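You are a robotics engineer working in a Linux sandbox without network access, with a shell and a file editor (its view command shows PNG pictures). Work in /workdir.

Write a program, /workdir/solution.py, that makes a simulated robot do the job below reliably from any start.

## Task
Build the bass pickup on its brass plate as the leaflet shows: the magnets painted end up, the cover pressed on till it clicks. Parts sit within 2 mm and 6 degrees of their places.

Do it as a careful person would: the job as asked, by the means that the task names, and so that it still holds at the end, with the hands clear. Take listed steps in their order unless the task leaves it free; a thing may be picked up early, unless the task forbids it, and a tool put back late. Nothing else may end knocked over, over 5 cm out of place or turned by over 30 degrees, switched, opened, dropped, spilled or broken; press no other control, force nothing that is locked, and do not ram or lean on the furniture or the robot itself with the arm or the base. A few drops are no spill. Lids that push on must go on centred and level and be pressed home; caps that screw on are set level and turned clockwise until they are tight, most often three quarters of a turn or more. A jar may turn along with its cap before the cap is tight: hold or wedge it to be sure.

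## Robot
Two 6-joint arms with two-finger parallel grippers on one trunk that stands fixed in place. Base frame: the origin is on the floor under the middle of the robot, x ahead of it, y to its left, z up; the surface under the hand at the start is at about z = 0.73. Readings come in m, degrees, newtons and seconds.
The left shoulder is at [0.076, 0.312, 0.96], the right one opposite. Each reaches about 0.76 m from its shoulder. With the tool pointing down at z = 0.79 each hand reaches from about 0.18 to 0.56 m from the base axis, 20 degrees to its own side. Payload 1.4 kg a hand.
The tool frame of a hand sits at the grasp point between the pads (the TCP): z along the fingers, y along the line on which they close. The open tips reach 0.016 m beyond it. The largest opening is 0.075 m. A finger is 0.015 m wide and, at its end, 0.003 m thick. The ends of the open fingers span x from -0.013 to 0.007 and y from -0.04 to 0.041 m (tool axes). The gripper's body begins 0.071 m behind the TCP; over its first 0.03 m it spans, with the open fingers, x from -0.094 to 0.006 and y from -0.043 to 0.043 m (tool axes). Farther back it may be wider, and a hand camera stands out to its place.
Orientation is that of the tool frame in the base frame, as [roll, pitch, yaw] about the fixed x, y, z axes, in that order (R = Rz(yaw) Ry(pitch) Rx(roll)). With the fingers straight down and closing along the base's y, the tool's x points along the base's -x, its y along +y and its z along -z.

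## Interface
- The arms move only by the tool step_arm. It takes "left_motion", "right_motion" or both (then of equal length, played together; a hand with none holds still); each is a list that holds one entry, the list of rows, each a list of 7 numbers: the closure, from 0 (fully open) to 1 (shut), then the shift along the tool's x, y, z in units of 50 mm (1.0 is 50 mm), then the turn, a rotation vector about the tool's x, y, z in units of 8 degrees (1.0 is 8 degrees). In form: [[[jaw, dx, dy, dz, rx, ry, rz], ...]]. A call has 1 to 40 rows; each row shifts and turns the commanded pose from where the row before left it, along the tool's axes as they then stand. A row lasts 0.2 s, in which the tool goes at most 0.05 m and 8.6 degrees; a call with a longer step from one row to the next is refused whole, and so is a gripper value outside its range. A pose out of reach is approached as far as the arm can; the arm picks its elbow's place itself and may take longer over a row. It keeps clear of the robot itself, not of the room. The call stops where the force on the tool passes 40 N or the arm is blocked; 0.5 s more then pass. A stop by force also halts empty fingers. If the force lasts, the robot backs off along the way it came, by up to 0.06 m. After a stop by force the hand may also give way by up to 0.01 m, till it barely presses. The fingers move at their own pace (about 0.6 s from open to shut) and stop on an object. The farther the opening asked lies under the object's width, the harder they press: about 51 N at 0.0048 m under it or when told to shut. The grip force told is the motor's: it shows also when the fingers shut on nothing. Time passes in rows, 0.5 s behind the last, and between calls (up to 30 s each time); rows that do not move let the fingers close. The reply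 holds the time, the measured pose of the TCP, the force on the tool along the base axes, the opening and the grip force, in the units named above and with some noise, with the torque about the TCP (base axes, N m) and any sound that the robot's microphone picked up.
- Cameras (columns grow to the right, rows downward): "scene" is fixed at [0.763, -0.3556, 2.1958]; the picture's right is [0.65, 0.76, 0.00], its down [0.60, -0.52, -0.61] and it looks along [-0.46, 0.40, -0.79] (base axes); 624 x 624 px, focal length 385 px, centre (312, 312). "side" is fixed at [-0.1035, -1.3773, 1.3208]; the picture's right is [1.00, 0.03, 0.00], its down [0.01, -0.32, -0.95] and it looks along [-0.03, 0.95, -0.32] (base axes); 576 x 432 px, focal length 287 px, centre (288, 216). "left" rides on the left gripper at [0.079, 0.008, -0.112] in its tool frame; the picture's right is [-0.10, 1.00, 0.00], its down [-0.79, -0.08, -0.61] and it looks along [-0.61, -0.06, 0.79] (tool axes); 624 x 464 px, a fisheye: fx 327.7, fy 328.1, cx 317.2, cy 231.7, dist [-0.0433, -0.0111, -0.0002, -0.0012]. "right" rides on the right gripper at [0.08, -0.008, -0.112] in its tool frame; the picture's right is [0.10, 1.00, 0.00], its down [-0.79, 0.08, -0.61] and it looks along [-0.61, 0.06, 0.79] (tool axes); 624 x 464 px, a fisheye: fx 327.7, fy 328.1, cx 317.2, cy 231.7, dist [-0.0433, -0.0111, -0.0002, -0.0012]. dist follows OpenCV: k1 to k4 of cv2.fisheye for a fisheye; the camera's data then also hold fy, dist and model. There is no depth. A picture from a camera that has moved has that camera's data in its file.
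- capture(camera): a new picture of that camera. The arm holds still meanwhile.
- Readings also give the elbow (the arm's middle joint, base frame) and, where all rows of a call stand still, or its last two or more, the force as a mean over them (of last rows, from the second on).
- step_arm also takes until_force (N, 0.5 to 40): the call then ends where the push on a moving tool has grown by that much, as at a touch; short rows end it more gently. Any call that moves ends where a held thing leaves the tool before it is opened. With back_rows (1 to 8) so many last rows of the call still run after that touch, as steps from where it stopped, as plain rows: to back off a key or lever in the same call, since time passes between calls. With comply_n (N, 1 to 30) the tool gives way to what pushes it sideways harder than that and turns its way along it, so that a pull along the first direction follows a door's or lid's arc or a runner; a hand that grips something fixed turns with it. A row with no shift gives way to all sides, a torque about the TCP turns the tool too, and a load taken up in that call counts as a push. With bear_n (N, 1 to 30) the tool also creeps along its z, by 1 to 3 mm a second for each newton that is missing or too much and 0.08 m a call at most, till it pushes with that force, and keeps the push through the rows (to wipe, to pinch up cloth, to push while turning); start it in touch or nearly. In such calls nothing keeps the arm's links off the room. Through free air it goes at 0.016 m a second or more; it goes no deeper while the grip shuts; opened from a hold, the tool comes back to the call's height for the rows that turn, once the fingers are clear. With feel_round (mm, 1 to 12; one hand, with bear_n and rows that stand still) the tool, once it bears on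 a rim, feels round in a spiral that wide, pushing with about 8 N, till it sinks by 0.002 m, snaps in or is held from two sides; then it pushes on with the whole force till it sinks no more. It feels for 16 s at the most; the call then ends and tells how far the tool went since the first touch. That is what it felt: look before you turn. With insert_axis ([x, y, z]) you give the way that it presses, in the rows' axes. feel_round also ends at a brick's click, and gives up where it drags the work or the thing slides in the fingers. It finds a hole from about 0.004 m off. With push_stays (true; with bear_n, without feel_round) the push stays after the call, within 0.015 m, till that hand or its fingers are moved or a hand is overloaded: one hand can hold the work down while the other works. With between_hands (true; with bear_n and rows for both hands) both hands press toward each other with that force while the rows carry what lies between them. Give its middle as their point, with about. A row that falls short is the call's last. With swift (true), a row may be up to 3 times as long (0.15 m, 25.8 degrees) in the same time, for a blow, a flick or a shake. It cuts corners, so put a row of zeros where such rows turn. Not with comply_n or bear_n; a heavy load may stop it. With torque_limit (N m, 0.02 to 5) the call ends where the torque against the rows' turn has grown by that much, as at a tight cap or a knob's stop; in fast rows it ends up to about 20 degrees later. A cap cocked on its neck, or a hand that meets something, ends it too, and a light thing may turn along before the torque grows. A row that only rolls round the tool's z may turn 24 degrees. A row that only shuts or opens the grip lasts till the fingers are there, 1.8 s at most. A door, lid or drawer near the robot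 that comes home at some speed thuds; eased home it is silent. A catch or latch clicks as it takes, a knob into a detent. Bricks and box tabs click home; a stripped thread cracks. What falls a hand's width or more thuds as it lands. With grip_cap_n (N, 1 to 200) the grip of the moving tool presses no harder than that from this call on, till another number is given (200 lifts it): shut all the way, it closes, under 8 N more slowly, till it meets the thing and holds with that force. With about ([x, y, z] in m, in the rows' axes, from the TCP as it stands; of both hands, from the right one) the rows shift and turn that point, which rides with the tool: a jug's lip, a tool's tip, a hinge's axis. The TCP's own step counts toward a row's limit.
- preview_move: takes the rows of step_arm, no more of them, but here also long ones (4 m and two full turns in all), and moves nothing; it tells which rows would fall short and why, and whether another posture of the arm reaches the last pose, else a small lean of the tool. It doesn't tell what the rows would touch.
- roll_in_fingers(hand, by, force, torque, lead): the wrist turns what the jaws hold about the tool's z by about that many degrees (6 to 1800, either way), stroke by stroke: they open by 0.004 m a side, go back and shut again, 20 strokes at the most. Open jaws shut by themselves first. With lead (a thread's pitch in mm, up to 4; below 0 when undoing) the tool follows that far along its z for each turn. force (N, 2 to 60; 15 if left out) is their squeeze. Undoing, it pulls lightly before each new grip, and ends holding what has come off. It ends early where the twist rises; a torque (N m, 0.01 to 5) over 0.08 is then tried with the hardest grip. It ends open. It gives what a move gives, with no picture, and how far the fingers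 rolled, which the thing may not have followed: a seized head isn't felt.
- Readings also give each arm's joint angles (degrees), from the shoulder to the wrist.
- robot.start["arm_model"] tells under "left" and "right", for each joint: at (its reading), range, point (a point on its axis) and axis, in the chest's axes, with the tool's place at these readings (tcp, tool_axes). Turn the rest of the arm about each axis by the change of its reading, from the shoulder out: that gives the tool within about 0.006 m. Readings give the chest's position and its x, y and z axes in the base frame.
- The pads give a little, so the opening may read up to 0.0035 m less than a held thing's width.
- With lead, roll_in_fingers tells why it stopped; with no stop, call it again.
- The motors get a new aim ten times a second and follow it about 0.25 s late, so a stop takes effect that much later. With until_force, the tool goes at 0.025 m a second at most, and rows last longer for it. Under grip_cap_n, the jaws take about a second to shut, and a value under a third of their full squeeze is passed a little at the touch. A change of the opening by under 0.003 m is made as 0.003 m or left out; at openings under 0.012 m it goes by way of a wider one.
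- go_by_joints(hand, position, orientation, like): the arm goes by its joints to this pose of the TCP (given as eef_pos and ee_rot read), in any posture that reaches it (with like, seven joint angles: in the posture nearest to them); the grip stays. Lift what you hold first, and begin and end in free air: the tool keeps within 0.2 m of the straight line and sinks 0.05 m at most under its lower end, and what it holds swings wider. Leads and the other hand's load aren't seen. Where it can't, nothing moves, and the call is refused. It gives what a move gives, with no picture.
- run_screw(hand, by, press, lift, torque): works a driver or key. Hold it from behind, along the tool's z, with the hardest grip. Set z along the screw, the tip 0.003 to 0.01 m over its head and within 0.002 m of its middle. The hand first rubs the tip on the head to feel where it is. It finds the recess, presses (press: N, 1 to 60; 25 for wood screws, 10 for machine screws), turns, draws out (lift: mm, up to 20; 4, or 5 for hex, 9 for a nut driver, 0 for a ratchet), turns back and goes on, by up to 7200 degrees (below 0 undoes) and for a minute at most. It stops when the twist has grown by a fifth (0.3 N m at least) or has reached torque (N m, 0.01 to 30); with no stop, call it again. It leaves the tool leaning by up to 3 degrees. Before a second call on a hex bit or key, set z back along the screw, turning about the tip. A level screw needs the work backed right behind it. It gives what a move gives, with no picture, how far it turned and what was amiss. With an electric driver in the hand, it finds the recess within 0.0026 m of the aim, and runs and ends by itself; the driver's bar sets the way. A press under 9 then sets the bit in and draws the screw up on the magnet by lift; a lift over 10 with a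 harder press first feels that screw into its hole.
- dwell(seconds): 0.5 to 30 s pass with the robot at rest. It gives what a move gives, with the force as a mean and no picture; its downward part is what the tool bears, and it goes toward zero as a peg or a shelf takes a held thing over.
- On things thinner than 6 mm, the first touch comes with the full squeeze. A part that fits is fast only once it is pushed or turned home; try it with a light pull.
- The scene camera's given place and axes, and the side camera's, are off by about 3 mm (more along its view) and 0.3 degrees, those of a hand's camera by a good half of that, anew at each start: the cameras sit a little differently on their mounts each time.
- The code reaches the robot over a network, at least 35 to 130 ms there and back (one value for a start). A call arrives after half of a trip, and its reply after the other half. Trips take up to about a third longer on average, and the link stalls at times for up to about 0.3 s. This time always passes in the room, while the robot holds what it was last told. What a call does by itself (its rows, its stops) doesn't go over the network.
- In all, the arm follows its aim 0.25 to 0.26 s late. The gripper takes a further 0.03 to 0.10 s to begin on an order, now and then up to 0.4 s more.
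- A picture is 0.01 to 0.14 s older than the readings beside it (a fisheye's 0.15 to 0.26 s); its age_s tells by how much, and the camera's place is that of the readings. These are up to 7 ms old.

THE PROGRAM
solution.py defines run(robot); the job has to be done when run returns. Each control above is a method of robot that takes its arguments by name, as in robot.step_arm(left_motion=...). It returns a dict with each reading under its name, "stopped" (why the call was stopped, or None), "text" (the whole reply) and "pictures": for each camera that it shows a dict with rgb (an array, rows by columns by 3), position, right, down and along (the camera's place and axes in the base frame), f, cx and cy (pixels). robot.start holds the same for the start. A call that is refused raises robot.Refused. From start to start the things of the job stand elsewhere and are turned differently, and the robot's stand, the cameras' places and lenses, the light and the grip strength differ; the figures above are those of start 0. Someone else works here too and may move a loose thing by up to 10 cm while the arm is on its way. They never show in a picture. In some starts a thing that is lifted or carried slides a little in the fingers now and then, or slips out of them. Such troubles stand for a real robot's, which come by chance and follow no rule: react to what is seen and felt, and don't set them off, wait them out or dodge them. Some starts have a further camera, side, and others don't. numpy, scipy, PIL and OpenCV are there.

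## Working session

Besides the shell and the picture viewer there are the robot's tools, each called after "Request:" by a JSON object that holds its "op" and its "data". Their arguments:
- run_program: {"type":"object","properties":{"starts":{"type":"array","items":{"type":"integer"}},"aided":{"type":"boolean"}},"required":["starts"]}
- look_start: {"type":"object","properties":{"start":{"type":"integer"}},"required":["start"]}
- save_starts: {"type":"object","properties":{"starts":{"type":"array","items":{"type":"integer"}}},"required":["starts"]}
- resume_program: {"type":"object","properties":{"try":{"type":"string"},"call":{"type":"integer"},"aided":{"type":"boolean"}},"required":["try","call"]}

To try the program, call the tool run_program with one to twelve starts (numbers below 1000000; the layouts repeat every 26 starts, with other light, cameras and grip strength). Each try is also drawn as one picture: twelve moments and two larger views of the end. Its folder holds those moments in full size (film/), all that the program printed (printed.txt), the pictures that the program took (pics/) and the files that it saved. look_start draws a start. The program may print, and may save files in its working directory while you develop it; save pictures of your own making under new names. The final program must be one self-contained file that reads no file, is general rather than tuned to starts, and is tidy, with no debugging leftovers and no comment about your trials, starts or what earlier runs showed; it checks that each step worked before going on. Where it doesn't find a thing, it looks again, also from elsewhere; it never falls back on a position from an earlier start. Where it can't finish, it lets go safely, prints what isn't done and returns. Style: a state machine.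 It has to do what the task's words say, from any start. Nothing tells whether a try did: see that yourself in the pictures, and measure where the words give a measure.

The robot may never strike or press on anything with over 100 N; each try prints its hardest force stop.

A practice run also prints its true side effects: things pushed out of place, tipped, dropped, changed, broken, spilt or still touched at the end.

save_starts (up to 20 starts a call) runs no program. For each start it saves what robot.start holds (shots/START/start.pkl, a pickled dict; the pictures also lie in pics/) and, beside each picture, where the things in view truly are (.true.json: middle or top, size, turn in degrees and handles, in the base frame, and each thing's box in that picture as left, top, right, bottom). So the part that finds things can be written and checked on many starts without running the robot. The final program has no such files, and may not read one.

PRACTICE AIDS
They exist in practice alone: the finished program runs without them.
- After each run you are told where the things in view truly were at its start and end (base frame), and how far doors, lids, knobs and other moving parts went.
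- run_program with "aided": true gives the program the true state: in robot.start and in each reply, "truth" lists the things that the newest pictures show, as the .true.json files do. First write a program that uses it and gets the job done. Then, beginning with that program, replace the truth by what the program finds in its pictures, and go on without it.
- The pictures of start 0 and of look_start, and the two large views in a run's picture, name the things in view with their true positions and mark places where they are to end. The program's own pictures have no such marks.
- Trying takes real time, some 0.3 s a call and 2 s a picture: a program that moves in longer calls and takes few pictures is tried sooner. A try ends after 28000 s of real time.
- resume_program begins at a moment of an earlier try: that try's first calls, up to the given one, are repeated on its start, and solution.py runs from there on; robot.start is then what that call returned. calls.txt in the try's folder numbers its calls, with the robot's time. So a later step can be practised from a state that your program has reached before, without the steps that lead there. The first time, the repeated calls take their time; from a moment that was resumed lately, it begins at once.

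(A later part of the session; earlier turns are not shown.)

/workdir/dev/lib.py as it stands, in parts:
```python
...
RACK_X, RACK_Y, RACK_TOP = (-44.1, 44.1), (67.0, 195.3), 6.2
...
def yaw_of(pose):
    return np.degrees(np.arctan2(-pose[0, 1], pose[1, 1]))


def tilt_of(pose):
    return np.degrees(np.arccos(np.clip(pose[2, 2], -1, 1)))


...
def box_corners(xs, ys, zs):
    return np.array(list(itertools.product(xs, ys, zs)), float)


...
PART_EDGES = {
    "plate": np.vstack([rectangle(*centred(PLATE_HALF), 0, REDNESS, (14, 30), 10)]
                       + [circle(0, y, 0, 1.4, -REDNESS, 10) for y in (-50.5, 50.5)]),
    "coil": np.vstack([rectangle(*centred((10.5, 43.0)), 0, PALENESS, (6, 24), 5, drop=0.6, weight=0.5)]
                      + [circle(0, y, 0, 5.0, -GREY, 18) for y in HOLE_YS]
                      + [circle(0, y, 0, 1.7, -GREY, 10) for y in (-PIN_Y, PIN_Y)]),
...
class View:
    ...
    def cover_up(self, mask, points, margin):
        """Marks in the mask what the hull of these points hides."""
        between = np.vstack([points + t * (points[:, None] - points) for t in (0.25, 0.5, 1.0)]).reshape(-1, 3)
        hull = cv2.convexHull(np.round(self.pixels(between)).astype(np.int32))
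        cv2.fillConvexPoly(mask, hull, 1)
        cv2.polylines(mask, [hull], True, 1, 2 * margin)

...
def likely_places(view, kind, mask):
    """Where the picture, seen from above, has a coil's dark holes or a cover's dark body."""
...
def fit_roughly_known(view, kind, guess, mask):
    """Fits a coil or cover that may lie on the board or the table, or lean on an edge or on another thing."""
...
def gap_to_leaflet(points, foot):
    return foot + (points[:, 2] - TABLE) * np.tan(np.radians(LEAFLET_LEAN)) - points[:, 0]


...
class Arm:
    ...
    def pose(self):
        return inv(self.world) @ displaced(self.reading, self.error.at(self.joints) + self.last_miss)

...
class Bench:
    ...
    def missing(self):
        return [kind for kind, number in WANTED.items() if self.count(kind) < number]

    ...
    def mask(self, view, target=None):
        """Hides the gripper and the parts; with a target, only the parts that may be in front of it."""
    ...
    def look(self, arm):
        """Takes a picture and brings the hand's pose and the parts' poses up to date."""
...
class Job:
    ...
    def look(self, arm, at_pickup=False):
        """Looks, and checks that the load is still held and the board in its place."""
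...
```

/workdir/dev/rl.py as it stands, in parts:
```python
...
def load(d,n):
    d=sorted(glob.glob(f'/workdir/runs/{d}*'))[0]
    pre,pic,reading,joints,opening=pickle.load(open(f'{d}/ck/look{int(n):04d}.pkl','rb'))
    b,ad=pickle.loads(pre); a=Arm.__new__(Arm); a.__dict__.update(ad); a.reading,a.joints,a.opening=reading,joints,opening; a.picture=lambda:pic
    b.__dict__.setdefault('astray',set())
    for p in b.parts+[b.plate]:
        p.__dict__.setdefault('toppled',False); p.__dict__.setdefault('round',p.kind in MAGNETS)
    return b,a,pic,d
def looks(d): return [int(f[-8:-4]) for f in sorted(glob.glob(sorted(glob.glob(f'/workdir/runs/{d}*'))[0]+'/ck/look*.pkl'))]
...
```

```bash
cd /workdir && cat src/d_arm.py src/f_plan.py
```

```text
def rows_through(poses, pace):
    """Poses that lead from the first of these through the others, by so many millimetres or degrees a row."""
    rows = []
    for start, end in zip(poses, poses[1:]):
        change = difference(end, start)
        count = int(max(norm(change[:3]) / pace, norm(change[3:]) / min(pace, 7.5))) + 1
        rows += [displaced(start, change * (i + 1) / count) for i in range(count)]
    return rows


def gap_to_leaflet(points, foot):
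    return foot + (points[:, 2] - TABLE) * np.tan(np.radians(LEAFLET_LEAN)) - points[:, 0]


class Kinematics:
    """The arm's six turning joints, from the model in the start readings."""

    JOINTS = [0, 1, 3, 4, 5, 6]

    def __init__(self, start, side):
        model = start["arm_model"][side]
        chest = frame(np.array(start["chest position"]) * 1000, np.array(start["chest axes"]).T)
        self.rest = np.array(model["at"])[self.JOINTS]
        self.low, self.high = np.array(model["range"])[self.JOINTS].T
        self.points = place(chest, np.array(model["point"])[self.JOINTS] * 1000)
        axes = np.array(model["axis"])[self.JOINTS] @ chest[:3, :3].T
        self.axes = axes / norm(axes, axis=1)[:, None]
        self.tool = chest @ frame(np.array(model["tcp"]) * 1000, from_rotvec(to_rotvec(np.array(model["tool_axes"]).T)))

    def forward(self, joints):
        """The tool's pose, and how it shifts and turns for a degree of each joint."""
        rotation, shift = np.eye(3), np.zeros(3)
        points, axes = np.empty((6, 3)), np.empty((6, 3))
        for i in range(6):
            points[i], axes[i] = rotation @ self.points[i] + shift, rotation @ self.axes[i]
            rotation = rotation @ turn(self.axes[i], joints[i] - self.rest[i])
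            shift = points[i] - rotation @ self.points[i]
        pose = frame(shift, rotation) @ self.tool
        return pose, np.vstack([np.radians(np.cross(axes, pose[:3, 3] - points)).T, axes.T])

    def solve(self, pose, joints=None):
        """The joints that come nearest to a pose, and by how much they miss it."""
        if joints is None:
            outward, way = pose[:2, 3] - self.points[0, :2], np.sign(self.axes[0, 2])
            bearing = np.degrees(np.arctan2(outward[1], outward[0]))
            roll = np.clip(wrapped(bearing - yaw_of(pose)), -110, 110)
            joints = np.array([way * bearing, 50, 70, 50, 90, way * roll])
        scale = np.array([1, 1, 1, 3.5, 3.5, 3.5])
        for _ in range(20):
            reached, jacobian = self.forward(joints)
            miss, jacobian = difference(pose, reached) * scale, jacobian * scale[:, None]
            if norm(miss) < 0.05:
                break
            step = jacobian.T @ np.linalg.solve(jacobian @ jacobian.T + 0.003 * np.eye(6), miss)
            joints = np.clip(joints + step * min(1, 25 / np.abs(step).max()), self.low, self.high)
        return joints, norm(miss)

    def slack(self, joints):
        """Degrees left to the nearest joint limit; the straight elbow counts as nearer."""
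        return min((joints - self.low).min(), (self.high - joints).min(), (joints[2] - 32) / 2)


class ReadingError:
    """Learns from pictures how far the tool truly is from its reading (a Gaussian process over postures)."""

    def __init__(self, kinematics):
        self.kinematics = kinematics
        self.postures, self.traits, self.errors = [], [], []
        self.covariance = np.zeros((0, 0))
        self.weights = np.zeros(0)

    def traits_of(self, joints):
        pose, jacobian = self.kinematics.forward(joints)
        shifts, turns, zero = jacobian[:3], jacobian[3:], np.zeros((3, 6))
        frames = np.hstack([np.eye(3), pose[:3, :3]])
        return np.block([[1.5 * shifts, 1.0 * shifts, zero, frames * (20, 20, 8, 6, 6, 6), zero],
                         [1.5 * turns, zero, 2.0 * turns, zero, frames * (0.5, 0.5, 4, 1, 1, 1)]])

    def kinship(self, joints, traits):
        gaps = ((np.array(self.postures) - joints) ** 2).sum(1)
        local = np.exp(-gaps / (2 * 60 ** 2)) + 0.05 * np.exp(-gaps / (2 * 12 ** 2))
        return traits @ np.vstack(self.traits).T + np.kron(local, np.diag([9, 9, 9, 0.3, 0.3, 0.3]))

    def learn(self, joints, error, doubt):
        traits = self.traits_of(joints)
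        self.postures.append(joints)
        self.traits.append(traits)
        self.errors.append(error)
        rows = self.kinship(joints, traits)
        rows[:, -6:] += np.diag(np.array([1, 1, 1, 0.3, 0.3, 0.3]) * doubt) ** 2
        self.covariance = np.vstack([np.hstack([self.covariance, rows[:, :-6].T]), rows])
        if len(self.errors) > 70:
            del self.postures[0], self.traits[0], self.errors[0]
            self.covariance = self.covariance[6:, 6:]
        self.weights = np.linalg.solve(self.covariance, np.concatenate(self.errors))

    def at(self, joints):
        return self.kinship(joints, self.traits_of(joints)) @ self.weights if self.errors else np.zeros(6)


class Arm:
    """Moves one hand. reading and aim are poses as the robot reads them; all others are true poses in the world.

    The joints are soft and sticky, so the tool stops short of its aim. That lead of the aim repeats
    well if the tool always comes by the same path, which is what descend and note_lead are for.
    """

    def __init__(self, robot, side):
        self.robot, self.side = robot, side
        self.flank = 1 if side == "left" else -1
        self.kinematics = Kinematics(robot.start, side)
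        self.start_afresh(np.eye(4))
        self.load, self.load_in_hand = None, None
        self.heard_click = False
        self.take_readings(robot.start)
        self.aim, self.leads = self.reading, []
        self.closure = 0.0
        self.mount = inv(self.reading) @ self.camera_pose(robot.start["pictures"][side])

    def start_afresh(self, world):
        """Takes this as the world's pose in the base frame, and forgets what was learnt about the readings."""
        self.world, self.error = world, ReadingError(self.kinematics)
        self.last_miss, self.last_fit = np.zeros(6), (np.zeros(6), 1.0)

    @staticmethod
    def camera_pose(picture):
        axes = np.array([picture["right"], picture["down"], picture["along"]]).T
        return frame(np.array(picture["position"]) * 1000, from_rotvec(to_rotvec(axes)))

    def take_readings(self, reply):
        self.reading = frame(np.array(reply[self.side + "_eef_pos"]) * 1000,
                             Rotation.from_euler("xyz", reply[self.side + "_ee_rot"], degrees=True).as_matrix())
        self.joints = np.array(reply[self.side + "_joint angles"])[Kinematics.JOINTS]
        self.opening = reply[self.side + "_opening"] * 1000
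        self.force = np.array(reply[self.side + "_force"])
        sounds = " ".join(line for line in reply["text"].splitlines() if "heard" in line)
        self.heard_click |= "snap" in sounds or "click" in sounds

    @property
    def pose(self):
        return inv(self.world) @ displaced(self.reading, self.error.at(self.joints) + self.last_miss)

    def saw_itself_at(self, pose, doubt):
        error = difference(self.world @ pose, self.reading)
        self.error.learn(self.joints, error, doubt)
        self.last_miss = error - self.error.at(self.joints)

    def reading_for(self, pose):
        """What the robot will read when the tool truly is at this pose."""
        true, joints = self.world @ pose, self.joints
        near = norm(true[:3, 3] - self.reading[:3, 3]) < 60 and norm(difference(true, self.reading)[3:]) < 25
        for _ in range(2):
            joints = self.kinematics.solve(displaced(true, -self.error.at(joints)), joints if near else None)[0]
        return displaced(true, -self.error.at(joints) - self.last_miss * near)

    def slack(self, pose, heights=(0,)):
        """The least slack of the joints at these heights above a pose; 0 where it is out of reach."""
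        true = self.world @ pose
        joints, miss = self.kinematics.solve(true)
        reading, least = displaced(true, -self.error.at(joints)), np.inf
        for height in heights:
            if miss < 60:
                joints, miss = self.kinematics.solve(raised(reading, height), joints)
            if miss > 0.5:
                return 0.0
            least = min(least, self.kinematics.slack(joints) + height / 15)
        return least

    def outward_at(self, pose):
        """The level direction away from the shoulder."""
        outward = (pose[:3, 3] - place(inv(self.world), self.kinematics.points[0])) * (1, 1, 0)
        return outward / norm(outward)

    def play(self, aims, **options):
        """Runs through these commanded poses, a row each."""
        for first in range(0, len(aims), 40):
            rows, commanded = [], self.aim
            for aim in aims[first:first + 40]:
                step = inv(commanded) @ aim
                row = np.round(np.r_[step[:3, 3] / 50, to_rotvec(step[:3, :3]) / 8], 3)
                commanded = commanded @ frame(row[:3] * 50, from_rotvec(row[3:] * 8))
                rows.append([float(self.closure)] + row.tolist())
            reply = self.robot.step_arm(**{self.side + "_motion": [rows]}, **options)
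            self.take_readings(reply)
            if reply["stopped"] or "out of reach" in reply["text"]:
                self.aim, self.leads = self.reading, []
                raise Setback(reply["stopped"] or "a pose was out of reach")
            self.aim = commanded

    def aim_at(self, *aims, pace):
        self.play(rows_through([self.aim, *aims], pace))

    def swing_to(self, aim, leaflet=np.inf):
        """Goes the way that the joints would, without dipping between the two ends or nearing the leaflet."""
        lead, self.leads = difference(self.aim, self.reading), []
        if norm(lead[:3]) > 12 or norm(lead[3:]) > 3.5:
            self.aim = self.reading
        points = np.vstack([HAND_EDGES, *both_fingers(PAD_END, self.opening)])
        if self.load:
            points = np.vstack([points, place(self.load_in_hand, self.load.outline)])
        start, end = self.kinematics.solve(self.aim, self.joints)[0], self.kinematics.solve(aim)[0]
        steps = max(norm(aim[:3, 3] - self.aim[:3, 3]) / 30, np.abs(end - start).max() / 6)
        count = int(steps * (1.5 if self.load else 1)) + 2
        shares = np.linspace(0, 1, count + 1)
        poses, lows, gaps = [], [], []
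        for joints in start + np.outer(shares, end - start):
            poses.append(self.kinematics.forward(joints)[0])
            true = place(inv(self.world) @ displaced(poses[-1], self.error.at(joints)), points)
            lows.append(true[:, 2].min())
            gaps.append(min(gap_to_leaflet(true, leaflet).min(), 30))
        lifts = lows[0] + shares * (lows[-1] - lows[0]) - lows
        retreats = np.maximum(gaps[0] + shares * (gaps[-1] - gaps[0]) - gaps, 0)
        way = [frame((-retreat, 0, lift)) @ pose for pose, lift, retreat in zip(poses, lifts, retreats)]
        self.aim_at(*way[1:-1], aim, pace=40)

    def go(self, pose, pace):
        """Moves by as much as a pose is away. Friction or a touch may keep the tool short of it."""
        self.aim_at(displaced(self.aim, difference(self.reading_for(pose), self.reading)), pace=pace)

    def note_lead(self):
        self.leads = self.leads[-2:] + [difference(self.aim, self.reading)]

    def aim_for(self, pose, force=None):
        """The aim with which a descent ends at this pose, and with which the fingertips then push by this force."""
        aim = displaced(self.reading_for(pose), np.mean(self.leads or [difference(self.aim, self.reading)], 0))
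        if force is None:
            return aim
        joints = self.kinematics.solve(aim, self.joints)[0]
        jacobian, force = self.kinematics.forward(joints)[1], self.world[:3, :3] @ force
        torques = np.degrees(force @ jacobian[:3]) + np.cross(aim[:3, :3] @ GRIP_POINT, force) @ jacobian[3:]
        return self.kinematics.forward(joints + np.degrees(torques / 1000 / JOINT_STIFFNESS))[0]

    def descend(self, pose, height, aside=0.0):
        """Goes up and round to this height over a pose, coming across from the robot's side, and straight down to it."""
        aim = self.aim_for(pose)
        over, across = raised(aim, height), np.cross(Z, aim[:3, 3] - self.kinematics.points[0])
        beside = frame(-8 * self.flank * across / norm(across) - aside * X) @ over
        clear = raised(self.aim, max(over[2, 3] + 6 - self.aim[2, 3], 0))
        self.play(rows_through([self.aim, clear, raised(beside, 10), beside, over, over], 9) + rows_through([over, aim], 3))

    def set_opening(self, opening, **options):
        self.closure = round(1 - opening / FULL_OPENING, 3)
        self.play([self.aim], **options)

    def grips(self, part):
        return any(-3.5 < self.opening - width < 1.5 for width in part.size[:1 + part.toppled])

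    def picture(self):
        self.take_readings(self.robot.dwell(seconds=0.5))
        return self.robot.capture(camera=self.side)["pictures"][self.side]

    def calibrate_camera(self):
        """Finds from the fingers' outlines how the camera sits on the hand."""
        view = View(self.picture(), self.mount)
        fit = view.fit(np.eye(4), finger_edges(self.opening), (8, 5, 3, 2, 2), (3, 3, 3, 0.02, 0.02, 0.02))
        if fit.share > 0.6:
            self.mount = inv(fit.pose) @ self.mount
        return fit.share > 0.6



def finger_points():
    """Points all over a finger, close together near its end."""
    points = []
    for z in (17, 14, 11, 7, 3, -3, -10, -19, -27, -35):
        front, thickness = (np.interp(-z, -FINGER_FRONT[:, 2], FINGER_FRONT[:, i]) for i in (0, 1))
        back = np.interp(-z, -PAD_BACK[:, 2], PAD_BACK[:, 0])
        points += itertools.product(np.linspace(back, front, int(min((front - back) / 4, 7)) + 2), (0, thickness), [z])
    return np.array(points)


FINGER_POINTS = finger_points()
HOVER = 45.0
DEEP_GRIP, TOPPLED_GRIP, SHALLOW_GRIP, LEAST_GRIP = 8.5, 8.0, 3.5, 2.6
MAGNET_LEAN, COVER_LEAN = 13.0, (2.3, 4.4, 0)
PITCHES = (-24, -16, -8, 0, 10, 20, 28, 36, 42, 48, 54)
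FREE_SPOTS = [(0, -130), (-45, -130), (45, -130), (0, -160), (-62, 0), (62, 0), (-68, 130), (68, 130)]


def hand_points(tool, opening):
    return place(tool, np.vstack([*both_fingers(FINGER_POINTS, opening), HAND_EDGES]))


def grip_at(yaw, pitch, depth, offset=0.0):
    """The tool's pose on a part's top face, with the fingers' lowest points this far below it."""
    axes = hand_axes(yaw, pitch)
    position = -axes @ (PAD_END.mean(0) + 0.08 * pitch * X)
    position[2] = -depth - (PAD_END @ axes.T)[:, 2].min()
    return frame(position + (0, offset, 0), axes)


def grip_family(depth, pitches, offsets, sides=((90, -90),), awkwardness=0):
    """Grips as (awkwardness, depth, pitch, offset along the part, yaws to choose from). The first pitch is the best."""
    return [(awkwardness + 0.35 * abs(pitch - pitches[0]) + abs(offset), depth, pitch, offset, yaws)
            for pitch, offset, yaws in itertools.product(pitches, offsets, sides)]


def depth_of(grip):
    return -place(grip, PAD_END)[:, 2].min()


class Move:
    """How a part gets from where it lies to its goal, which is a seat or a free spot.

    The hand, opened to the width opening, takes the part at pick and then holds it at hold (both in
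    the part's frame). At the goal the part is turned by spin. To find its seat, a magnet or the cover
    is tipped by the rotation vector lean and drawn along way. Then the hand opens to the width release.
    In a move with no goal, the shut fingertips rest on the part at hold, to press it or drag it along way.
    """

    def __init__(self, arm, part, goal, pitch, hold):
        self.arm, self.part, self.goal, self.pitch, self.hold = arm, part, goal, pitch, hold
        self.pick = self.opening = self.spin = self.lean = self.way = self.release = None
        self.to_seat = isinstance(goal, Seat)
        self.stands_up = part.toppled and goal is not None and tilt_of(goal) > 45


class Planner:
    """Chooses hands and postures that are in reach, clear of other things and give the camera a good view."""

    def __init__(self, arms, bench):
        self.arms, self.bench = arms, bench
        self.failures, self.picks = [], {}

    @staticmethod
    def strain(arm, tool, heights=(0, HOVER)):
        slack = arm.slack(tool, heights)
        return np.inf if slack < 2 else 100 / slack

    def room(self, tool, part, width, extras):
        """The widest opening, by one of these extras, with which the hand stays clear, and a cost for being near things."""
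        for extra in extras:
            gap = self.bench.gap_to(hand_points(tool, width + extra), but=part)
            if gap > 1.0 and width + extra <= FULL_OPENING:
                return width + extra, 8 / gap + 30 / extra
        return None, np.inf

    def viewpoint(self, point, distance=100, pitches=(-20, 0, 20), shunned=()):
        """A hand and a pose from which its camera looks down on a point, away from the shunned places."""
        options = [(np.inf, -1, None, None)]
        for arm, pitch, yaw in itertools.product(self.arms, pitches, range(-120, 121, 30)):
            axes = hand_axes(yaw, pitch)
            tool = frame(point - axes @ (0, 0, distance), axes)
            if self.bench.gap_to(hand_points(tool, FULL_OPENING)) > 0.3 * distance:
                sameness = sum(max(120 - norm((tool @ arm.mount)[:3, 3] - eye), 0) for eye in shunned)
                options.append((abs(pitch - pitches[0]) + sameness + self.strain(arm, tool, (0,)), len(options), arm, tool))
        return min(options)[2:]

    def plan_touch(self, part, point=(0, 0, 0)):
        """The cost of putting the shut fingertips on a point of a part's top face, and that move or None."""
        least, best, spot = np.inf, None, frame(place(part.pose, point))
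        for pitch, arm, yaw in itertools.product(sorted(PITCHES, key=abs), self.arms, range(-180, 180, 15)):
            cost, tool = abs(pitch) / 2 + self.dislike(arm, pitch), spot @ grip_at(yaw, pitch, 0)
            gap = self.bench.gap_to(hand_points(tool, 0), but=part) if cost < least else 0
            if gap > 1:
                cost += 15 / gap + self.strain(arm, tool)
                if cost < least:
                    least, best = cost, Move(arm, part, None, pitch, inv(part.pose) @ tool)
        return least, best

    def plan_drag(self, part):
        """A move that draws a toppled coil over by an edge, or a coil or cover toward the arm by an end, or None."""
        least, best = np.inf, None
        for point in np.outer((1, -1), 5 * X if part.toppled else 30 * Y):
            cost, move = self.plan_touch(part, point)
            if not move:
                continue
            outward = move.arm.outward_at(part.pose)
            ways = [turn(Z, angle) @ (-40 * outward) for angle in (0, 35, -35, 70, -70)]
            drawn = place(part.pose, point + box_corners((-8, 8), (-40, 0, 40) if part.toppled else (-10, 10), [-7]))
            for way in [part.pose[:3, :3] @ (5 * point)] if part.toppled else ways:
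                total = cost + way @ outward / 2 - 20 * min(self.bench.gap_to(drawn + way, but=part), 2)
                if total < least:
                    least, best, move.way = total, move, way
        return best

    def dislike(self, arm, pitch):
        """A cost for postures like those that have just failed."""
        return sum(6 / (1 + abs(pitch - move.pitch) / 5) for move in self.failures if move.arm is arm)

    def beside_a_coil(self, part, goal):
        return part.kind == "coil" and isinstance(goal, Seat) and any(other.seat for other in self.bench.parts)

    def drop(self, move, hold):
        """How far above its goal a part that is held so has to be let go, because the fingers land on a coil."""
        if self.beside_a_coil(move.part, move.goal):
            return depth_of(hold)
        if move.part.round and move.to_seat:
            return depth_of(hold) + 1.5 + SIZES["coil"][2] - move.part.size[2]
        return 0.0

    def plan_pick(self, move, offset, yaws):
        """Chooses how the hand comes to the part, and gives the cost. A part that lies askew turns as the fingers shut."""
        part, depth, best = move.part, depth_of(move.hold), (np.inf, move.hold, None, None)
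        skews = (0,) if part.round or move.to_seat or move.stands_up else (0, -15, 15, -30, 30)
        key = (part, move.arm, move.pitch, depth, offset, yaws, skews)
        rolls = (0,) if part.round else (0, -6, 6, -12, 12, -18, 18)
        for skew, roll, yaw in () if key in self.picks else itertools.product(skews, rolls, yaws):
            hold = grip_at(yaw, move.pitch, depth, offset * np.sign(yaw))
            width, cost = part.width_for(hold), abs(roll) + abs(skew)
            if cost < best[0] and np.radians(abs(roll)) * width / 2 < depth - 2.3:
                twist = turn(Z, yaw + skew) @ turn(X, roll) @ turn(Z, -yaw)
                pick = turned_about(hold, (0, offset * np.sign(yaw), -depth / 2), twist)
                width = min(width + abs(skew) / 2, part.width_for(pick))
                opening, crowding = self.room(part.pose @ pick, part, width, (14, 9, 6, 4))
                cost += crowding + (self.strain(move.arm, part.pose @ pick) if cost + crowding < best[0] else 0)
                best = (cost, hold, pick, opening) if cost < best[0] else best
        cost, move.hold, move.pick, move.opening = self.picks.setdefault(key, best)
        return cost

    def plan_entry(self, move, tool):
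        """The cost, lean and way of the best entry for a part that is home when the tool is at this pose."""
        if move.part.kind == "coil" or not move.to_seat:
            return 0.0, None, None
        if move.part.round:
            entries = [(sign * MAGNET_LEAN * tool[:3, 1], sign * np.cross(tool[:3, 1], Z)) for sign in (-1, 1)]
        else:
            entries = [(np.array([y, -x, 0]) * COVER_LEAN, np.array([x, y, 0]) / 2) for x in (1, -1) for y in (1, -1)]
        foot, options = self.bench.pose_of(move.goal)[:3, 3] - move.part.size[2] * Z, []
        for rank, (lean, way) in enumerate(entries):
            entering = raised(turned_about(tool, foot, from_rotvec(lean)), SIZES["coil"][2])
            options.append(((self.strain(move.arm, entering, (0, 25)) + rank) / 2, lean, way))
        return min(options, key=lambda option: option[0])

    def plan_placing(self, move):
        """Chooses how the held part is brought to its goal, and gives the cost."""
        arm, part, pose, least = move.arm, move.part, self.bench.pose_of(move.goal), np.inf
        drop, clearance = self.drop(move, move.hold), 1.3 * self.beside_a_coil(part, move.goal)
        spins = range(-180, 180, 20) if part.round or move.stands_up else (0,) if part.toppled else (-180, 0)
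        for spin in spins:
            tool = part.spun(pose, spin) @ move.hold
            cost = self.strain(arm, raised(tool, drop)) + abs(spin) / 60 * part.round
            if cost < least:
                strain, lean, way = self.plan_entry(move, tool)
                release, crowding = self.room(raised(tool, drop + clearance), part, part.width_for(move.hold),
                                              (6, 4) if move.to_seat else (14, 9, 6))
                if cost + strain + crowding < least:
                    least = cost + strain + crowding
                    move.spin, move.lean, move.way, move.release = spin, lean, way, release
        return least

    def grips(self, part, goal):
        """The grips that suit a move."""
        usual = [pitch for pitch in PITCHES if pitch <= 42]
        if part.toppled and tilt_of(goal) > 45:
            return grip_family(TOPPLED_GRIP, (-41, -37), (2.5,), [(90,)])
        if part.toppled:
            return grip_family(TOPPLED_GRIP, usual, (0,), [(90,), (-90,), (0,), (180,)])
        if part.round:
            return grip_family(DEEP_GRIP, usual, (0,), [range(-100, 260, 20)])
        shallow = grip_family(SHALLOW_GRIP, (0, -24, -16, -8, 10, 20, 28), (0, -8, 8), awkwardness=40)
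        if self.beside_a_coil(part, goal):
            return shallow
        if isinstance(goal, Seat):
            return grip_family(DEEP_GRIP, usual, (0, -8, 8, -16, 16)) + shallow
        return grip_family(DEEP_GRIP, PITCHES, (0, -10, 10, -20, 20, -30, 30)) + shallow

    def plan(self, part, goal):
        """The cost of the best move of a part to its goal, and that move or None."""
        grips = [(awkwardness + self.dislike(arm, pitch), arm, depth, pitch, offset, yaws)
                 for arm in self.arms for awkwardness, depth, pitch, offset, yaws in self.grips(part, goal)]
        least, best = np.inf, None
        for awkwardness, arm, depth, pitch, offset, yaws in sorted(grips, key=lambda grip: grip[0]):
            if awkwardness + 20 > least:
                break
            move = Move(arm, part, goal, pitch, grip_at(yaws[0], pitch, depth, offset))
            if move.stands_up or awkwardness + self.plan_placing(move) + 6 < least:
                cost = awkwardness + self.plan_pick(move, offset, yaws)
                cost += self.plan_placing(move) if cost < least else 0
                if cost < least:
                    least, best = cost, move
        return least, best

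    def free_spots(self, part):
        """Poses on the board where a part has room to be put down as it is."""
        yaws = (0,) if part.round else range(-180, 180, 45) if part.toppled else (0, 45, -45, 90)
        for (x, y), yaw in itertools.product(FREE_SPOTS, yaws):
            pose = flat(x, y, part.size[2], yaw)
            ground = box_corners(*[np.linspace(-half, half, 12) for half in part.size[:2] / 2], [7 - part.size[2]])
            points = place(pose, ground)
            if (np.abs(points[:, :2]) < BOARD_HALF).all() and self.bench.gap_to(points, but=part) > 6.9:
                yield pose

    def plan_onward(self, part, seat):
        """Plans the move of a part to its seat or, if it has toppled, to a spot where it stands up."""
        if not part.toppled:
            return self.plan(part, seat)
        spots = [spot @ inv(part.painted_end) @ part.pose for spot in self.free_spots(Part(part.kind, part.pose))]
        plans = (self.plan(part, spot) for spot in sorted(spots, key=lambda spot: spot[0, 3])[:3])
        return next((plan for plan in plans if plan[1]), (np.inf, None))

    def plan_detour(self, part, seat):
        """The move of a part to a spot from which it can be taken onward, or None."""
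        detours = []
        for spot in self.free_spots(part):
            onward = self.plan_onward(Part(part.kind, spot, toppled=part.toppled), seat)[0]
            cost, move = self.plan(part, spot) if onward < np.inf else (np.inf, None)
            detours += [(cost + onward, len(detours), move)] if move else []
            if len(detours) == 5:
                break
        return min(detours)[2] if detours else None

    def plan_for(self, seat):
        """A move that fills a seat, or one that brings a part nearer to that, or None.

        Only the first coil can be gripped deep, so that should be the one that is harder to reach.
        """
        parts, self.picks = [part for part in self.bench.parts if part.kind == seat.kind and not part.seat], {}
        if seat.kind == "coil":
            if any(part.toppled for part in parts):
                return self.plan_drag(next(part for part in parts if part.toppled))
            plans = [plan for plan in (self.plan_onward(part, seat) for part in parts) if plan[1]]
            if plans:
                return max(plans, key=lambda plan: plan[0])[1]
        moves = (self.plan_onward(part, seat)[1] or self.plan_detour(part, seat) for part in parts)
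        return next(filter(None, moves), None) or (None if seat.kind in MAGNETS else self.plan_drag(parts[0]))
```

```bash
cd /workdir && cat dev/rl.py && cat > dev/t22.py <<'EOF'
"""list all accepted cover/coil fits with their numbers"""
import sys; sys.path.insert(0,'/workdir/dev')
from rl import *
import lib
rows=[]
for run in sys.argv[2:]:
  L=looks(run)
  for n in L[:12:2]+L[12::int(sys.argv[1])]:
    b,a,pic,d=load(run,n)
    if a.load: continue
    v=b.look(a)
    if not v.located or v.pose[2,3]<100: continue
    loose=[p for p in b.parts if p.kind in('cover',) and not p.seat]
    if not loose or b.missing(): continue
    b.parts=[p for p in b.parts if p not in loose]
    parts, pr = b.mask(v), b.mask(v)
    v.cover_up(pr, box_corners(RACK_X, RACK_Y, (0, RACK_TOP)), 1)
    for k,(po,hid) in enumerate([(pr,parts),(v.blind,v.blind)]):
        for g in likely_places(v,'cover',po):
            f=fit_roughly_known(v,'cover',g,hid)
            if f.share>0.6 and f.met>0.5*len(PART_EDGES['cover']):
                e=norm(f.pose[:3,3]-loose[0].pose[:3,3])
                print('ok ' if e<6 else 'BAD',run,n,'pass',k,np.round(f.pose[:3,3]),'t%.0f'%tilt_of(f.pose),'share %.2f met %d/%d d%.0f leaf %.0f'%(f.share,f.met,len(PART_EDGES['cover']),norm(f.pose[:3,3]-v.pose[:3,3]),gap_to_leaflet(f.pose[None,:3,3],b.leaflet)[0]),flush=True)
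EOF
(time python3 dev/t22.py 12 025_start65 025_start67 025_start71 > /tmp/a1.txt 2>&1 &  python3 dev/t22.py 12 025_start56 025_start62 025_start55 > /tmp/a2.txt 2>&1; wait); cat /tmp/a1.txt /tmp/a2.txt | grep -c ok; cat /tmp/a1.txt /tmp/a2.txt | grep -v '^ok'; cat /tmp/a1.txt /tmp/a2.txt | grep '^ok' | awk '{for(i=1;i<=NF;i++) if($i=="share") print $(i+1),$(i+3),$(i+4)}' | sort | head -30
```

```text
"""replay looks offline"""
import sys,pickle,glob,time,os; sys.path.insert(0,'/workdir/dev')
import lib
from lib import *
np.set_printoptions(precision=2,suppress=True,linewidth=200)
_h=open('/workdir/dev/hooks.py').read()
exec(_h[_h.index('def nm('):_h.index('_picture = Arm')]); exec(_h[_h.index('def overlay'):_h.index('_look = Bench')])
def load(d,n):
    d=sorted(glob.glob(f'/workdir/runs/{d}*'))[0]
    pre,pic,reading,joints,opening=pickle.load(open(f'{d}/ck/look{int(n):04d}.pkl','rb'))
    b,ad=pickle.loads(pre); a=Arm.__new__(Arm); a.__dict__.update(ad); a.reading,a.joints,a.opening=reading,joints,opening; a.picture=lambda:pic
    b.__dict__.setdefault('astray',set())
    for p in b.parts+[b.plate]:
        p.__dict__.setdefault('toppled',False); p.__dict__.setdefault('round',p.kind in MAGNETS)
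    return b,a,pic,d
def looks(d): return [int(f[-8:-4]) for f in sorted(glob.glob(sorted(glob.glob(f'/workdir/runs/{d}*'))[0]+'/ck/look*.pkl'))]
if __name__=='__main__':
    for n in sys.argv[2:] or looks(sys.argv[1]):
        b,a,pic,d=load(sys.argv[1],n); before=a.pose; n0=list(b.parts); t=time.time()
        v=b.look(a); last={}
        for k,f in v.fits: last.setdefault(k,[]).append('%d/%d'%(f.met,f.shown))
        print(n,a.side[0],v.located,difference(a.pose,before),' '.join(k+':'+','.join(x if len(x)<4 else x[:1]+['..%d..'%len(x)]+x[-1:]) for k,x in last.items() if k!='?'),['GONE '+nm(p) for p in n0 if p not in b.parts] or '',nm(a.load) if a.load else '','%.1fs'%(time.time()-t))
        overlay(b,v,pic['rgb'],f'{d}/ov/{int(n):04d}.jpg')
23
BAD 025_start65 51 pass 0 [ -53. -231.   16.] t11 share 0.81 met 109/204 d243 leaf 257
BAD 025_start65 51 pass 1 [ -53. -231.   17.] t11 share 0.84 met 112/204 d242 leaf 257
BAD 025_start65 57 pass 0 [ 178. -166.    2.] t26 share 0.78 met 159/204 d327 leaf 21
BAD 025_start65 182 pass 0 [ -40. -208.   19.] t12 share 0.88 met 123/204 d462 leaf 245
BAD 025_start65 182 pass 1 [ -40. -208.   19.] t12 share 0.88 met 123/204 d462 leaf 245
BAD 025_start65 224 pass 0 [198. -11.  -1.] t34 share 0.87 met 177/204 d304 leaf 0
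BAD 025_start65 310 pass 0 [ -27. -225.   10.] t27 share 0.75 met 147/204 d435 leaf 229
BAD 025_start65 310 pass 1 [ -27. -225.   10.] t27 share 0.75 met 147/204 d435 leaf 229
BAD 025_start67 53 pass 0 [ 113. -393.    3.] t14 share 0.61 met 106/204 d629 leaf 99
BAD 025_start67 53 pass 1 [ 113. -393.    3.] t14 share 0.61 met 106/204 d629 leaf 99
BAD 025_start67 266 pass 0 [  90. -404.    6.] t9 share 0.72 met 146/204 d613 leaf 123
BAD 025_start67 266 pass 1 [  90. -404.    6.] t9 share 0.72 met 146/204 d613 leaf 123
BAD 025_start67 306 pass 0 [187. 167.  12.] t41 share 0.72 met 147/204 d227 leaf 27
BAD 025_start71 31 pass 0 [132. 370.   8.] t17 share 0.78 met 160/204 d509 leaf 71
BAD 025_start71 31 pass 1 [132. 370.   8.] t17 share 0.78 met 160/204 d509 leaf 71
BAD 025_start71 59 pass 0 [ -95. -240.   11.] t7 share 0.61 met 125/204 d182 leaf 300
BAD 025_start71 59 pass 1 [ -95. -240.   11.] t7 share 0.61 met 125/204 d182 leaf 300
BAD 025_start56 59 pass 0 [107.  86.  15.] t13 share 0.66 met 133/204 d321 leaf -19
BAD 025_start56 59 pass 0 [162.  84.   8.] t17 share 0.84 met 171/204 d374 leaf -76
BAD 025_start56 59 pass 0 [110.  81.  14.] t12 share 0.65 met 127/204 d326 leaf -23
BAD 025_start62 31 pass 0 [146. -22.  17.] t24 share 0.77 met 153/204 d244 leaf 49
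BAD 025_start62 31 pass 1 [146. -22.  17.] t24 share 0.77 met 153/204 d244 leaf 49
BAD 025_start62 183 pass 0 [ 104. -424.    7.] t29 share 0.61 met 124/204 d701 leaf 87
BAD 025_start62 183 pass 1 [ -53. -120.   16.] t2 share 0.68 met 125/204 d373 leaf 247
BAD 025_start62 183 pass 1 [ 104. -424.    7.] t29 share 0.61 met 124/204 d701 leaf 87
BAD 025_start55 17 pass 0 [  97. -402.    7.] t10 share 0.67 met 136/204 d596 leaf 91
BAD 025_start55 17 pass 1 [  97. -402.    7.] t10 share 0.67 met 136/204 d596 leaf 91
0.73 126/204 d388
0.77 157/204 d143
0.77 157/204 d143
0.81 165/204 d161
0.81 165/204 d161
0.83 170/204 d188
0.83 170/204 d188
0.86 151/204 d183
0.86 151/204 d183
0.86 156/204 d224
0.86 156/204 d224
0.89 181/204 d178
0.89 181/204 d178
0.91 106/204 d261
0.91 106/204 d261
0.97 197/204 d256
0.97 197/204 d256
0.97 198/204 d148
0.97 198/204 d148
0.99 201/204 d219
0.99 201/204 d219
1.00 203/204 d172
1.00 203/204 d172
real	1m2.891s
user	0m58.116s
sys	0m0.168s
```

```bash
cd /workdir && cat dev/v.py | head -20; python3 dev/v.py 025_start65 3 all 0.8 51 57 182 224 310 && cp /tmp/p.png /tmp/p1.png; python3 dev/v.py 025_start56 2 all 0.8 59 && cp /tmp/p.png /tmp/p2.png; python3 dev/v.py 025_start71 2 all 0.8 31 59 && cp /tmp/p.png /tmp/p3.png
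```

```text
"""v.py RUN cols x0,y0,x1,y1|all scale n... -> /tmp/p.png (raw pictures, turned upright)"""
import sys; sys.path.insert(0,'/workdir/dev')
from rl import *
run,cols,box,sc=sys.argv[1],int(sys.argv[2]),sys.argv[3],float(sys.argv[4])
x0,y0,x1,y1=(0,0,624,464) if box=='all' else map(int,box.split(','))
ims=[]
for n in sys.argv[5:]:
    b,a,pic,d=load(run,n)
    im=cv2.resize(pic['rgb'][::-1,::-1,::-1][y0:y1,x0:x1],None,fx=sc,fy=sc,interpolation=cv2.INTER_CUBIC); cv2.putText(im,str(n),(5,22),0,.7,(255,255,255),2); ims.append(im)
while len(ims)%cols: ims.append(ims[0]*0)
cv2.imwrite('/tmp/p.png',np.vstack([np.hstack(ims[i:i+cols]) for i in range(0,len(ims),cols)]))
```

View /tmp/p1.png

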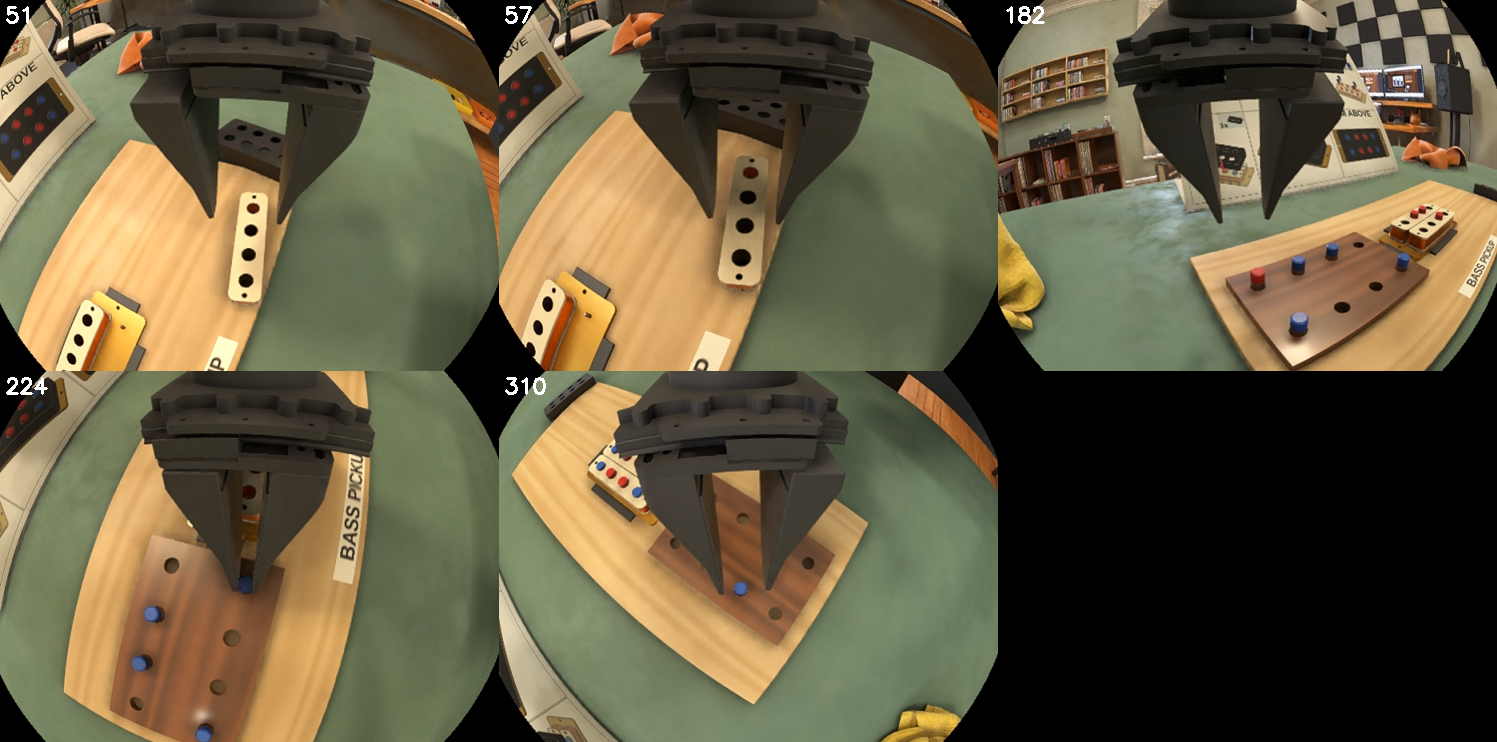

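View /tmp/p3.png

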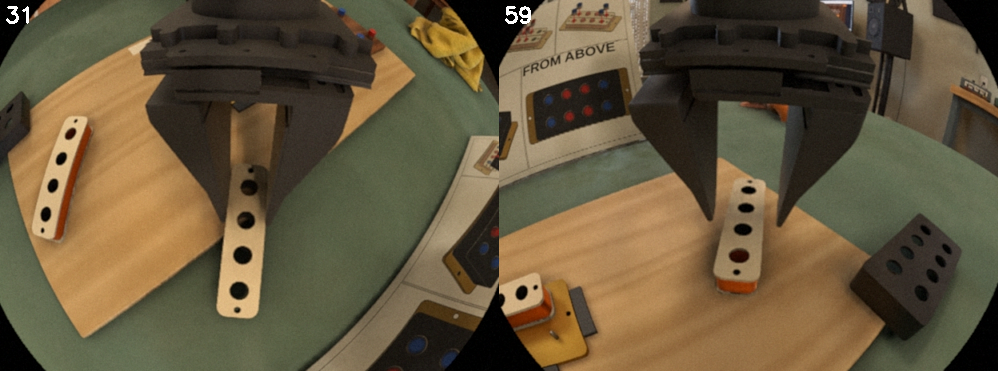

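View /tmp/p2.png

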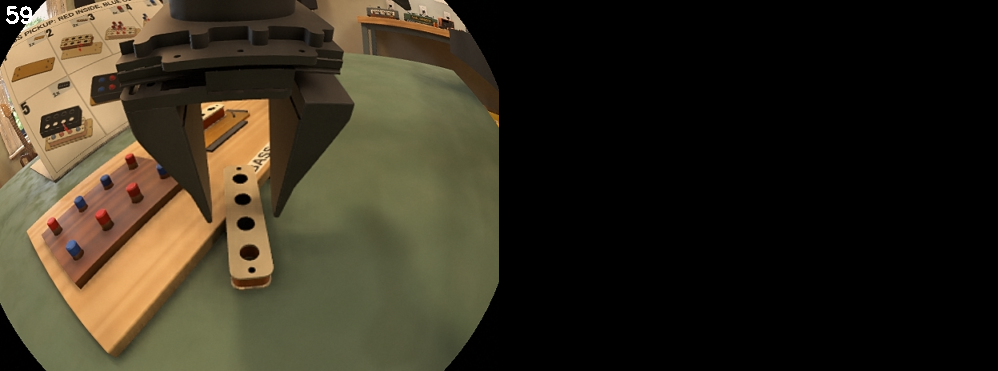

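```bash
cd /workdir && python3 - <<'EOF'
import sys; sys.path.insert(0,'/workdir/dev')
from rl import *
for r in sorted(glob.glob('runs/025_*'))+sorted(glob.glob('runs/026_*')):
    r=r.split('/')[1]
    L=looks(r); b,a,pic,d=load(r,L[2]); print(r, b.leaflet, np.round(a.world[:3,3]), round(yaw_of(a.world)))
EOF
cat dev/hooks.py
```

```text
025_start55 181.9 [505. -96. 739.] -2
025_start56 79.9 [511.  62. 739.] 0
025_start57 195.9 [507.  93. 739.] -2
025_start60 195.9 [492. -51. 739.] 3
025_start62 185.9 [ 500. -104.  739.] 0
025_start63 179.9 [559.  -1. 739.] 1
025_start64 181.9 [494.  55. 739.] 0
025_start65 195.9 [ 497. -103.  739.] 2
025_start67 207.9 [555.  -3. 739.] -1
025_start69 183.9 [555.  14. 739.] 1
025_start70 183.9 [503.  -6. 739.] -3
025_start71 197.9 [485. -67. 739.] -3
026_start20 209.9 [551. -42. 739.] 2
026_start21 185.9 [511. -88. 739.] 2
026_start22 169.9 [553.   1. 739.] 1
026_start23 79.9 [495.  49. 739.] 1
026_start24 193.9 [502.  58. 739.] 1
026_start25 203.9 [510.   6. 739.] 0
026_start26 79.9 [571. -42. 739.] -6
026_start33 215.9 [564.  95. 739.] -4


# ---- dev hooks
import pickle as _pk, time as _time, os as _os, traceback as _tb
np.set_printoptions(precision=2, suppress=True, linewidth=200)
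SEEN = {}; _F = open('log.txt', 'w'); _os.makedirs('ov', exist_ok=True); _os.makedirs('ck', exist_ok=True)
def say(*a): print(*a, file=_F, flush=True)
class Counted:
    def __init__(s, r): s.r = r; s.n = 0; s.start = r.start; s.Refused = r.Refused; s.truth = r.start.get('truth'); s.t = 0
    def __getattr__(s, k):
        if k.startswith('__'): raise AttributeError(k)
        def f(**kw):
            s.n += 1; r = getattr(s.r, k)(**kw); s.truth = r.get('truth', s.truth); s.t = r.get('time', s.t)
            odd = [l for l in r['text'].split('\n') if l and not l.startswith(('time', 'left_', 'right_', 'chest', 'truth', 'left joints', 'right joints', 'stops so far')) and 'allow a turn' not in l and k != 'capture']
            if odd or r.get('stopped'): say('   TEXT', s.n, r.get('stopped'), odd)
            return r
        return f
def nm(p): return p.kind + '~' * getattr(p, 'toppled', 0) + '(%.1f %.1f %.1f y%.1f t%.1f)' % (*p.pose[:3, 3], yaw_of(p.pose), tilt_of(p.pose))
_fit = View.fit
def _fit2(self, pose, edges, *a, **k):
    f = _fit(self, pose, edges, *a, **k)
    self.__dict__.setdefault('fits', []).append((next((n for n, e in PART_EDGES.items() if e is edges), 'board' if edges is BOARD_EDGES else 'held' if len(edges) < 20 else '?'), f))
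    return f
View.fit = _fit2
_picture = Arm.picture
def _pic(self):
    self.last_picture = _picture(self); return self.last_picture
Arm.picture = _pic
def overlay(bench, view, rgb, name):
    im = cv2.resize(rgb[..., ::-1], None, fx=2, fy=2, interpolation=cv2.INTER_CUBIC)
    for pose, e, c in [(np.eye(4), BOARD_EDGES, (255, 255, 0))] + [(p.pose, PART_EDGES[p.kind], (0, 255, 0)) for p in [bench.plate] + bench.parts]:
        px = view.pixels(place(pose, e[:, :3]))
        for q in px[view.is_clear(view.blind, px)]: cv2.circle(im, tuple(int(v) for v in np.round((q * 2 + .5) * 4)), 3, c, -1, cv2.LINE_AA, 2)
    cv2.imwrite(name, im[::-1, ::-1], [1, 88])
_look = Bench.look
def _look2(self, arm):
    before = arm.pose; n0 = list(self.parts)
    pre = _pk.dumps((self, {k: v for k, v in arm.__dict__.items() if k not in ('robot', 'last_picture')}))
    v = _look(self, arm); n = arm.robot.n
    _pk.dump((pre, arm.last_picture, arm.reading, arm.joints, arm.opening), open('ck/look%04d.pkl' % n, 'wb'))
    last = {}
    for k, f in v.fits: last.setdefault(k, []).append('%d/%d' % (f.met, f.shown))
    say(' look', n, arm.side[0], 'ok' if v.located else 'LOST', 'corr', difference(arm.pose, before), 'op %.1f' % arm.opening, ' '.join(k + ':' + ','.join(x if len(x) < 4 else x[:1] + ['..%d..' % len(x)] + x[-1:]) for k, x in last.items() if k != '?'),
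        ('load ' + nm(arm.load) + ' ' + str(arm.load_in_hand[:3, 3]) ) if arm.load else '', ['GONE ' + nm(p) for p in n0 if p not in self.parts] or '')
    if getattr(arm, 'wanted', None) is not None:
        g = frame(GRIP_POINT); say('  MISS', difference(arm.pose @ g, arm.wanted @ g), 'lead', difference(arm.aim, arm.reading)[:3]); arm.wanted = None
    for t in (arm.robot.truth or []) if hasattr(arm.robot, 'truth') else []:
        if 'cover' in t['name'] or 'board' in t['name'] and 'kit' in t['name']:
            c = np.array(t['centre']) * 1000; o = SEEN.get(t['name'])
            if o is not None and norm(c - o) > 1.9 and not (arm.load and arm.load.kind == 'cover'): say('  TRUTH moved', t['name'], o, c)
            if o is None or norm(c - o) > 1.9: SEEN[t['name']] = c
    overlay(self, v, arm.last_picture['rgb'], 'ov/%04d.jpg' % n)
    return v
Bench.look = _look2
_desc = Arm.descend
def _desc2(self, pose, *a, **k):
    self.wanted = pose; _desc(self, pose, *a, **k)
Arm.descend = _desc2
_take = Arm.take_readings
_M = open('moves.pkl', 'wb')
def _take2(self, reply):
    _take(self, reply)
    if hasattr(self, 'aim'): _pk.dump(('move', self.side, self.robot.n, reply['time'], self.aim, self.reading, self.joints, self.force, self.opening, None), _M); _M.flush()
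Arm.take_readings = _take2
_saw = Arm.saw_itself_at
def _saw2(self, pose, doubt):
    _pk.dump(('saw', self.side, self.robot.n, self.robot.t, pose, self.reading, self.joints, self.world, doubt, self.load and self.load.kind), _M); _saw(self, pose, doubt)
Arm.saw_itself_at = _saw2
_offset = Bench.offset
def _offset2(self, part, goal):
    r = _offset(self, part, goal)
    if part in self.parts: say('  OFF', part.kind, np.array(r), (part.pose - self.pose_of(goal))[:3, 3], 't%.1f' % tilt_of(part.pose))
    return r
Bench.offset = _offset2
_aim = Arm.aim_at
def _aim2(self, *aims, pace):
    self.wanted = None; _aim(self, *aims, pace=pace)
    if abs(self.force[2]) > 7: say('  FORCE', self.robot.n, self.force, difference(self.aim, self.reading))
Arm.aim_at = _aim2
_acc = Bench.account_for
def _acc2(self, *patches):
    m = _acc(self, *patches)
    if m: say('  STRAY', nm(m), '*' if m.seat else '', 'middle', m.middle)
    return m
Bench.account_for = _acc2
_bp = between_pads
def between_pads(in_hand, hold):
    r = _bp(in_hand, hold); say('  DEPTH %.1f of %.1f' % (depth_of(inv(r)), depth_of(hold))); return r
def describe(m):
    if m.goal is None: return '%s %s pitch %.0f at %s way %s' % (m.arm.side, nm(m.part), m.pitch, (m.part.pose @ m.hold)[:3, 3], m.way)
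    return '%s %s pitch %.0f open %.0f spin %.0f way %s %s' % (m.arm.side, nm(m.part), m.pitch, m.opening, m.spin, m.way, '' if isinstance(m.goal, Seat) else 'STAGE %s%s' % (m.goal[:2, 3], ' UP' * int(m.stands_up)))
def drive(robot, stop=lambda job, state: False, resume=None, cap=1000):
    robot = Counted(robot)
    if resume:
        job, name, robot.n, seats = _pk.load(open(resume, 'rb')); SEATS[:] = seats
        job.robot = robot
        for a in job.arms: a.robot = robot; a.flank = 1 if a.side == 'left' else -1
        job.bench.__dict__.setdefault('astray', set()); job.planner.picks = {}
        for p in job.bench.parts + [job.bench.plate]: p.__dict__.setdefault('toppled', False); p.__dict__.setdefault('round', p.kind in MAGNETS)
        if job.move and not hasattr(job.move, 'to_seat'): job.move.to_seat = isinstance(job.move.goal, Seat); job.move.stands_up = False
        state = getattr(job, name)
    else:
        job = Job(robot); state = job.get_ready
    try:
        while state and not stop(job, state) and robot.t < cap:
            job.robot = None; job.trouble = str(job.trouble)
            for a in job.arms: a.robot = None; a.last_picture = None
            _pk.dump((job, state.__name__, robot.n, SEATS), open('ck/%04d_%s.pkl' % (robot.n, state.__name__), 'wb'))
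            job.robot = robot
            for a in job.arms: a.robot = robot
            say('STATE', robot.n, 't%.0f' % robot.t, state.__name__, describe(job.move) if state.__name__ in ('approach', 'drag') else ('!! %s %s' % (job.setbacks, job.trouble)) if state.__name__ in ('recover', 'finish') else '')
            if state.__name__ in ('choose', 'finish'): say('  parts', *[nm(p) + ('*' if p.seat else '') for p in [job.bench.plate] + job.bench.parts if p.kind not in MAGNETS], 'leaflet', job.bench.leaflet, 'magnets', sum(p.kind in MAGNETS for p in job.bench.parts))
            state = job.step(state)
    except Exception:
        say(_tb.format_exc()); print(_tb.format_exc()[-400:])
    return job
import sys as _sys, types as _ty
_m = _ty.ModuleType('lib'); _m.__dict__.update(globals()); _sys.modules['lib'] = _m
for _c in (Job, Arm, Bench, Part, Seat, Move, Planner, Kinematics, ReadingError): _c.__module__ = 'lib'
```

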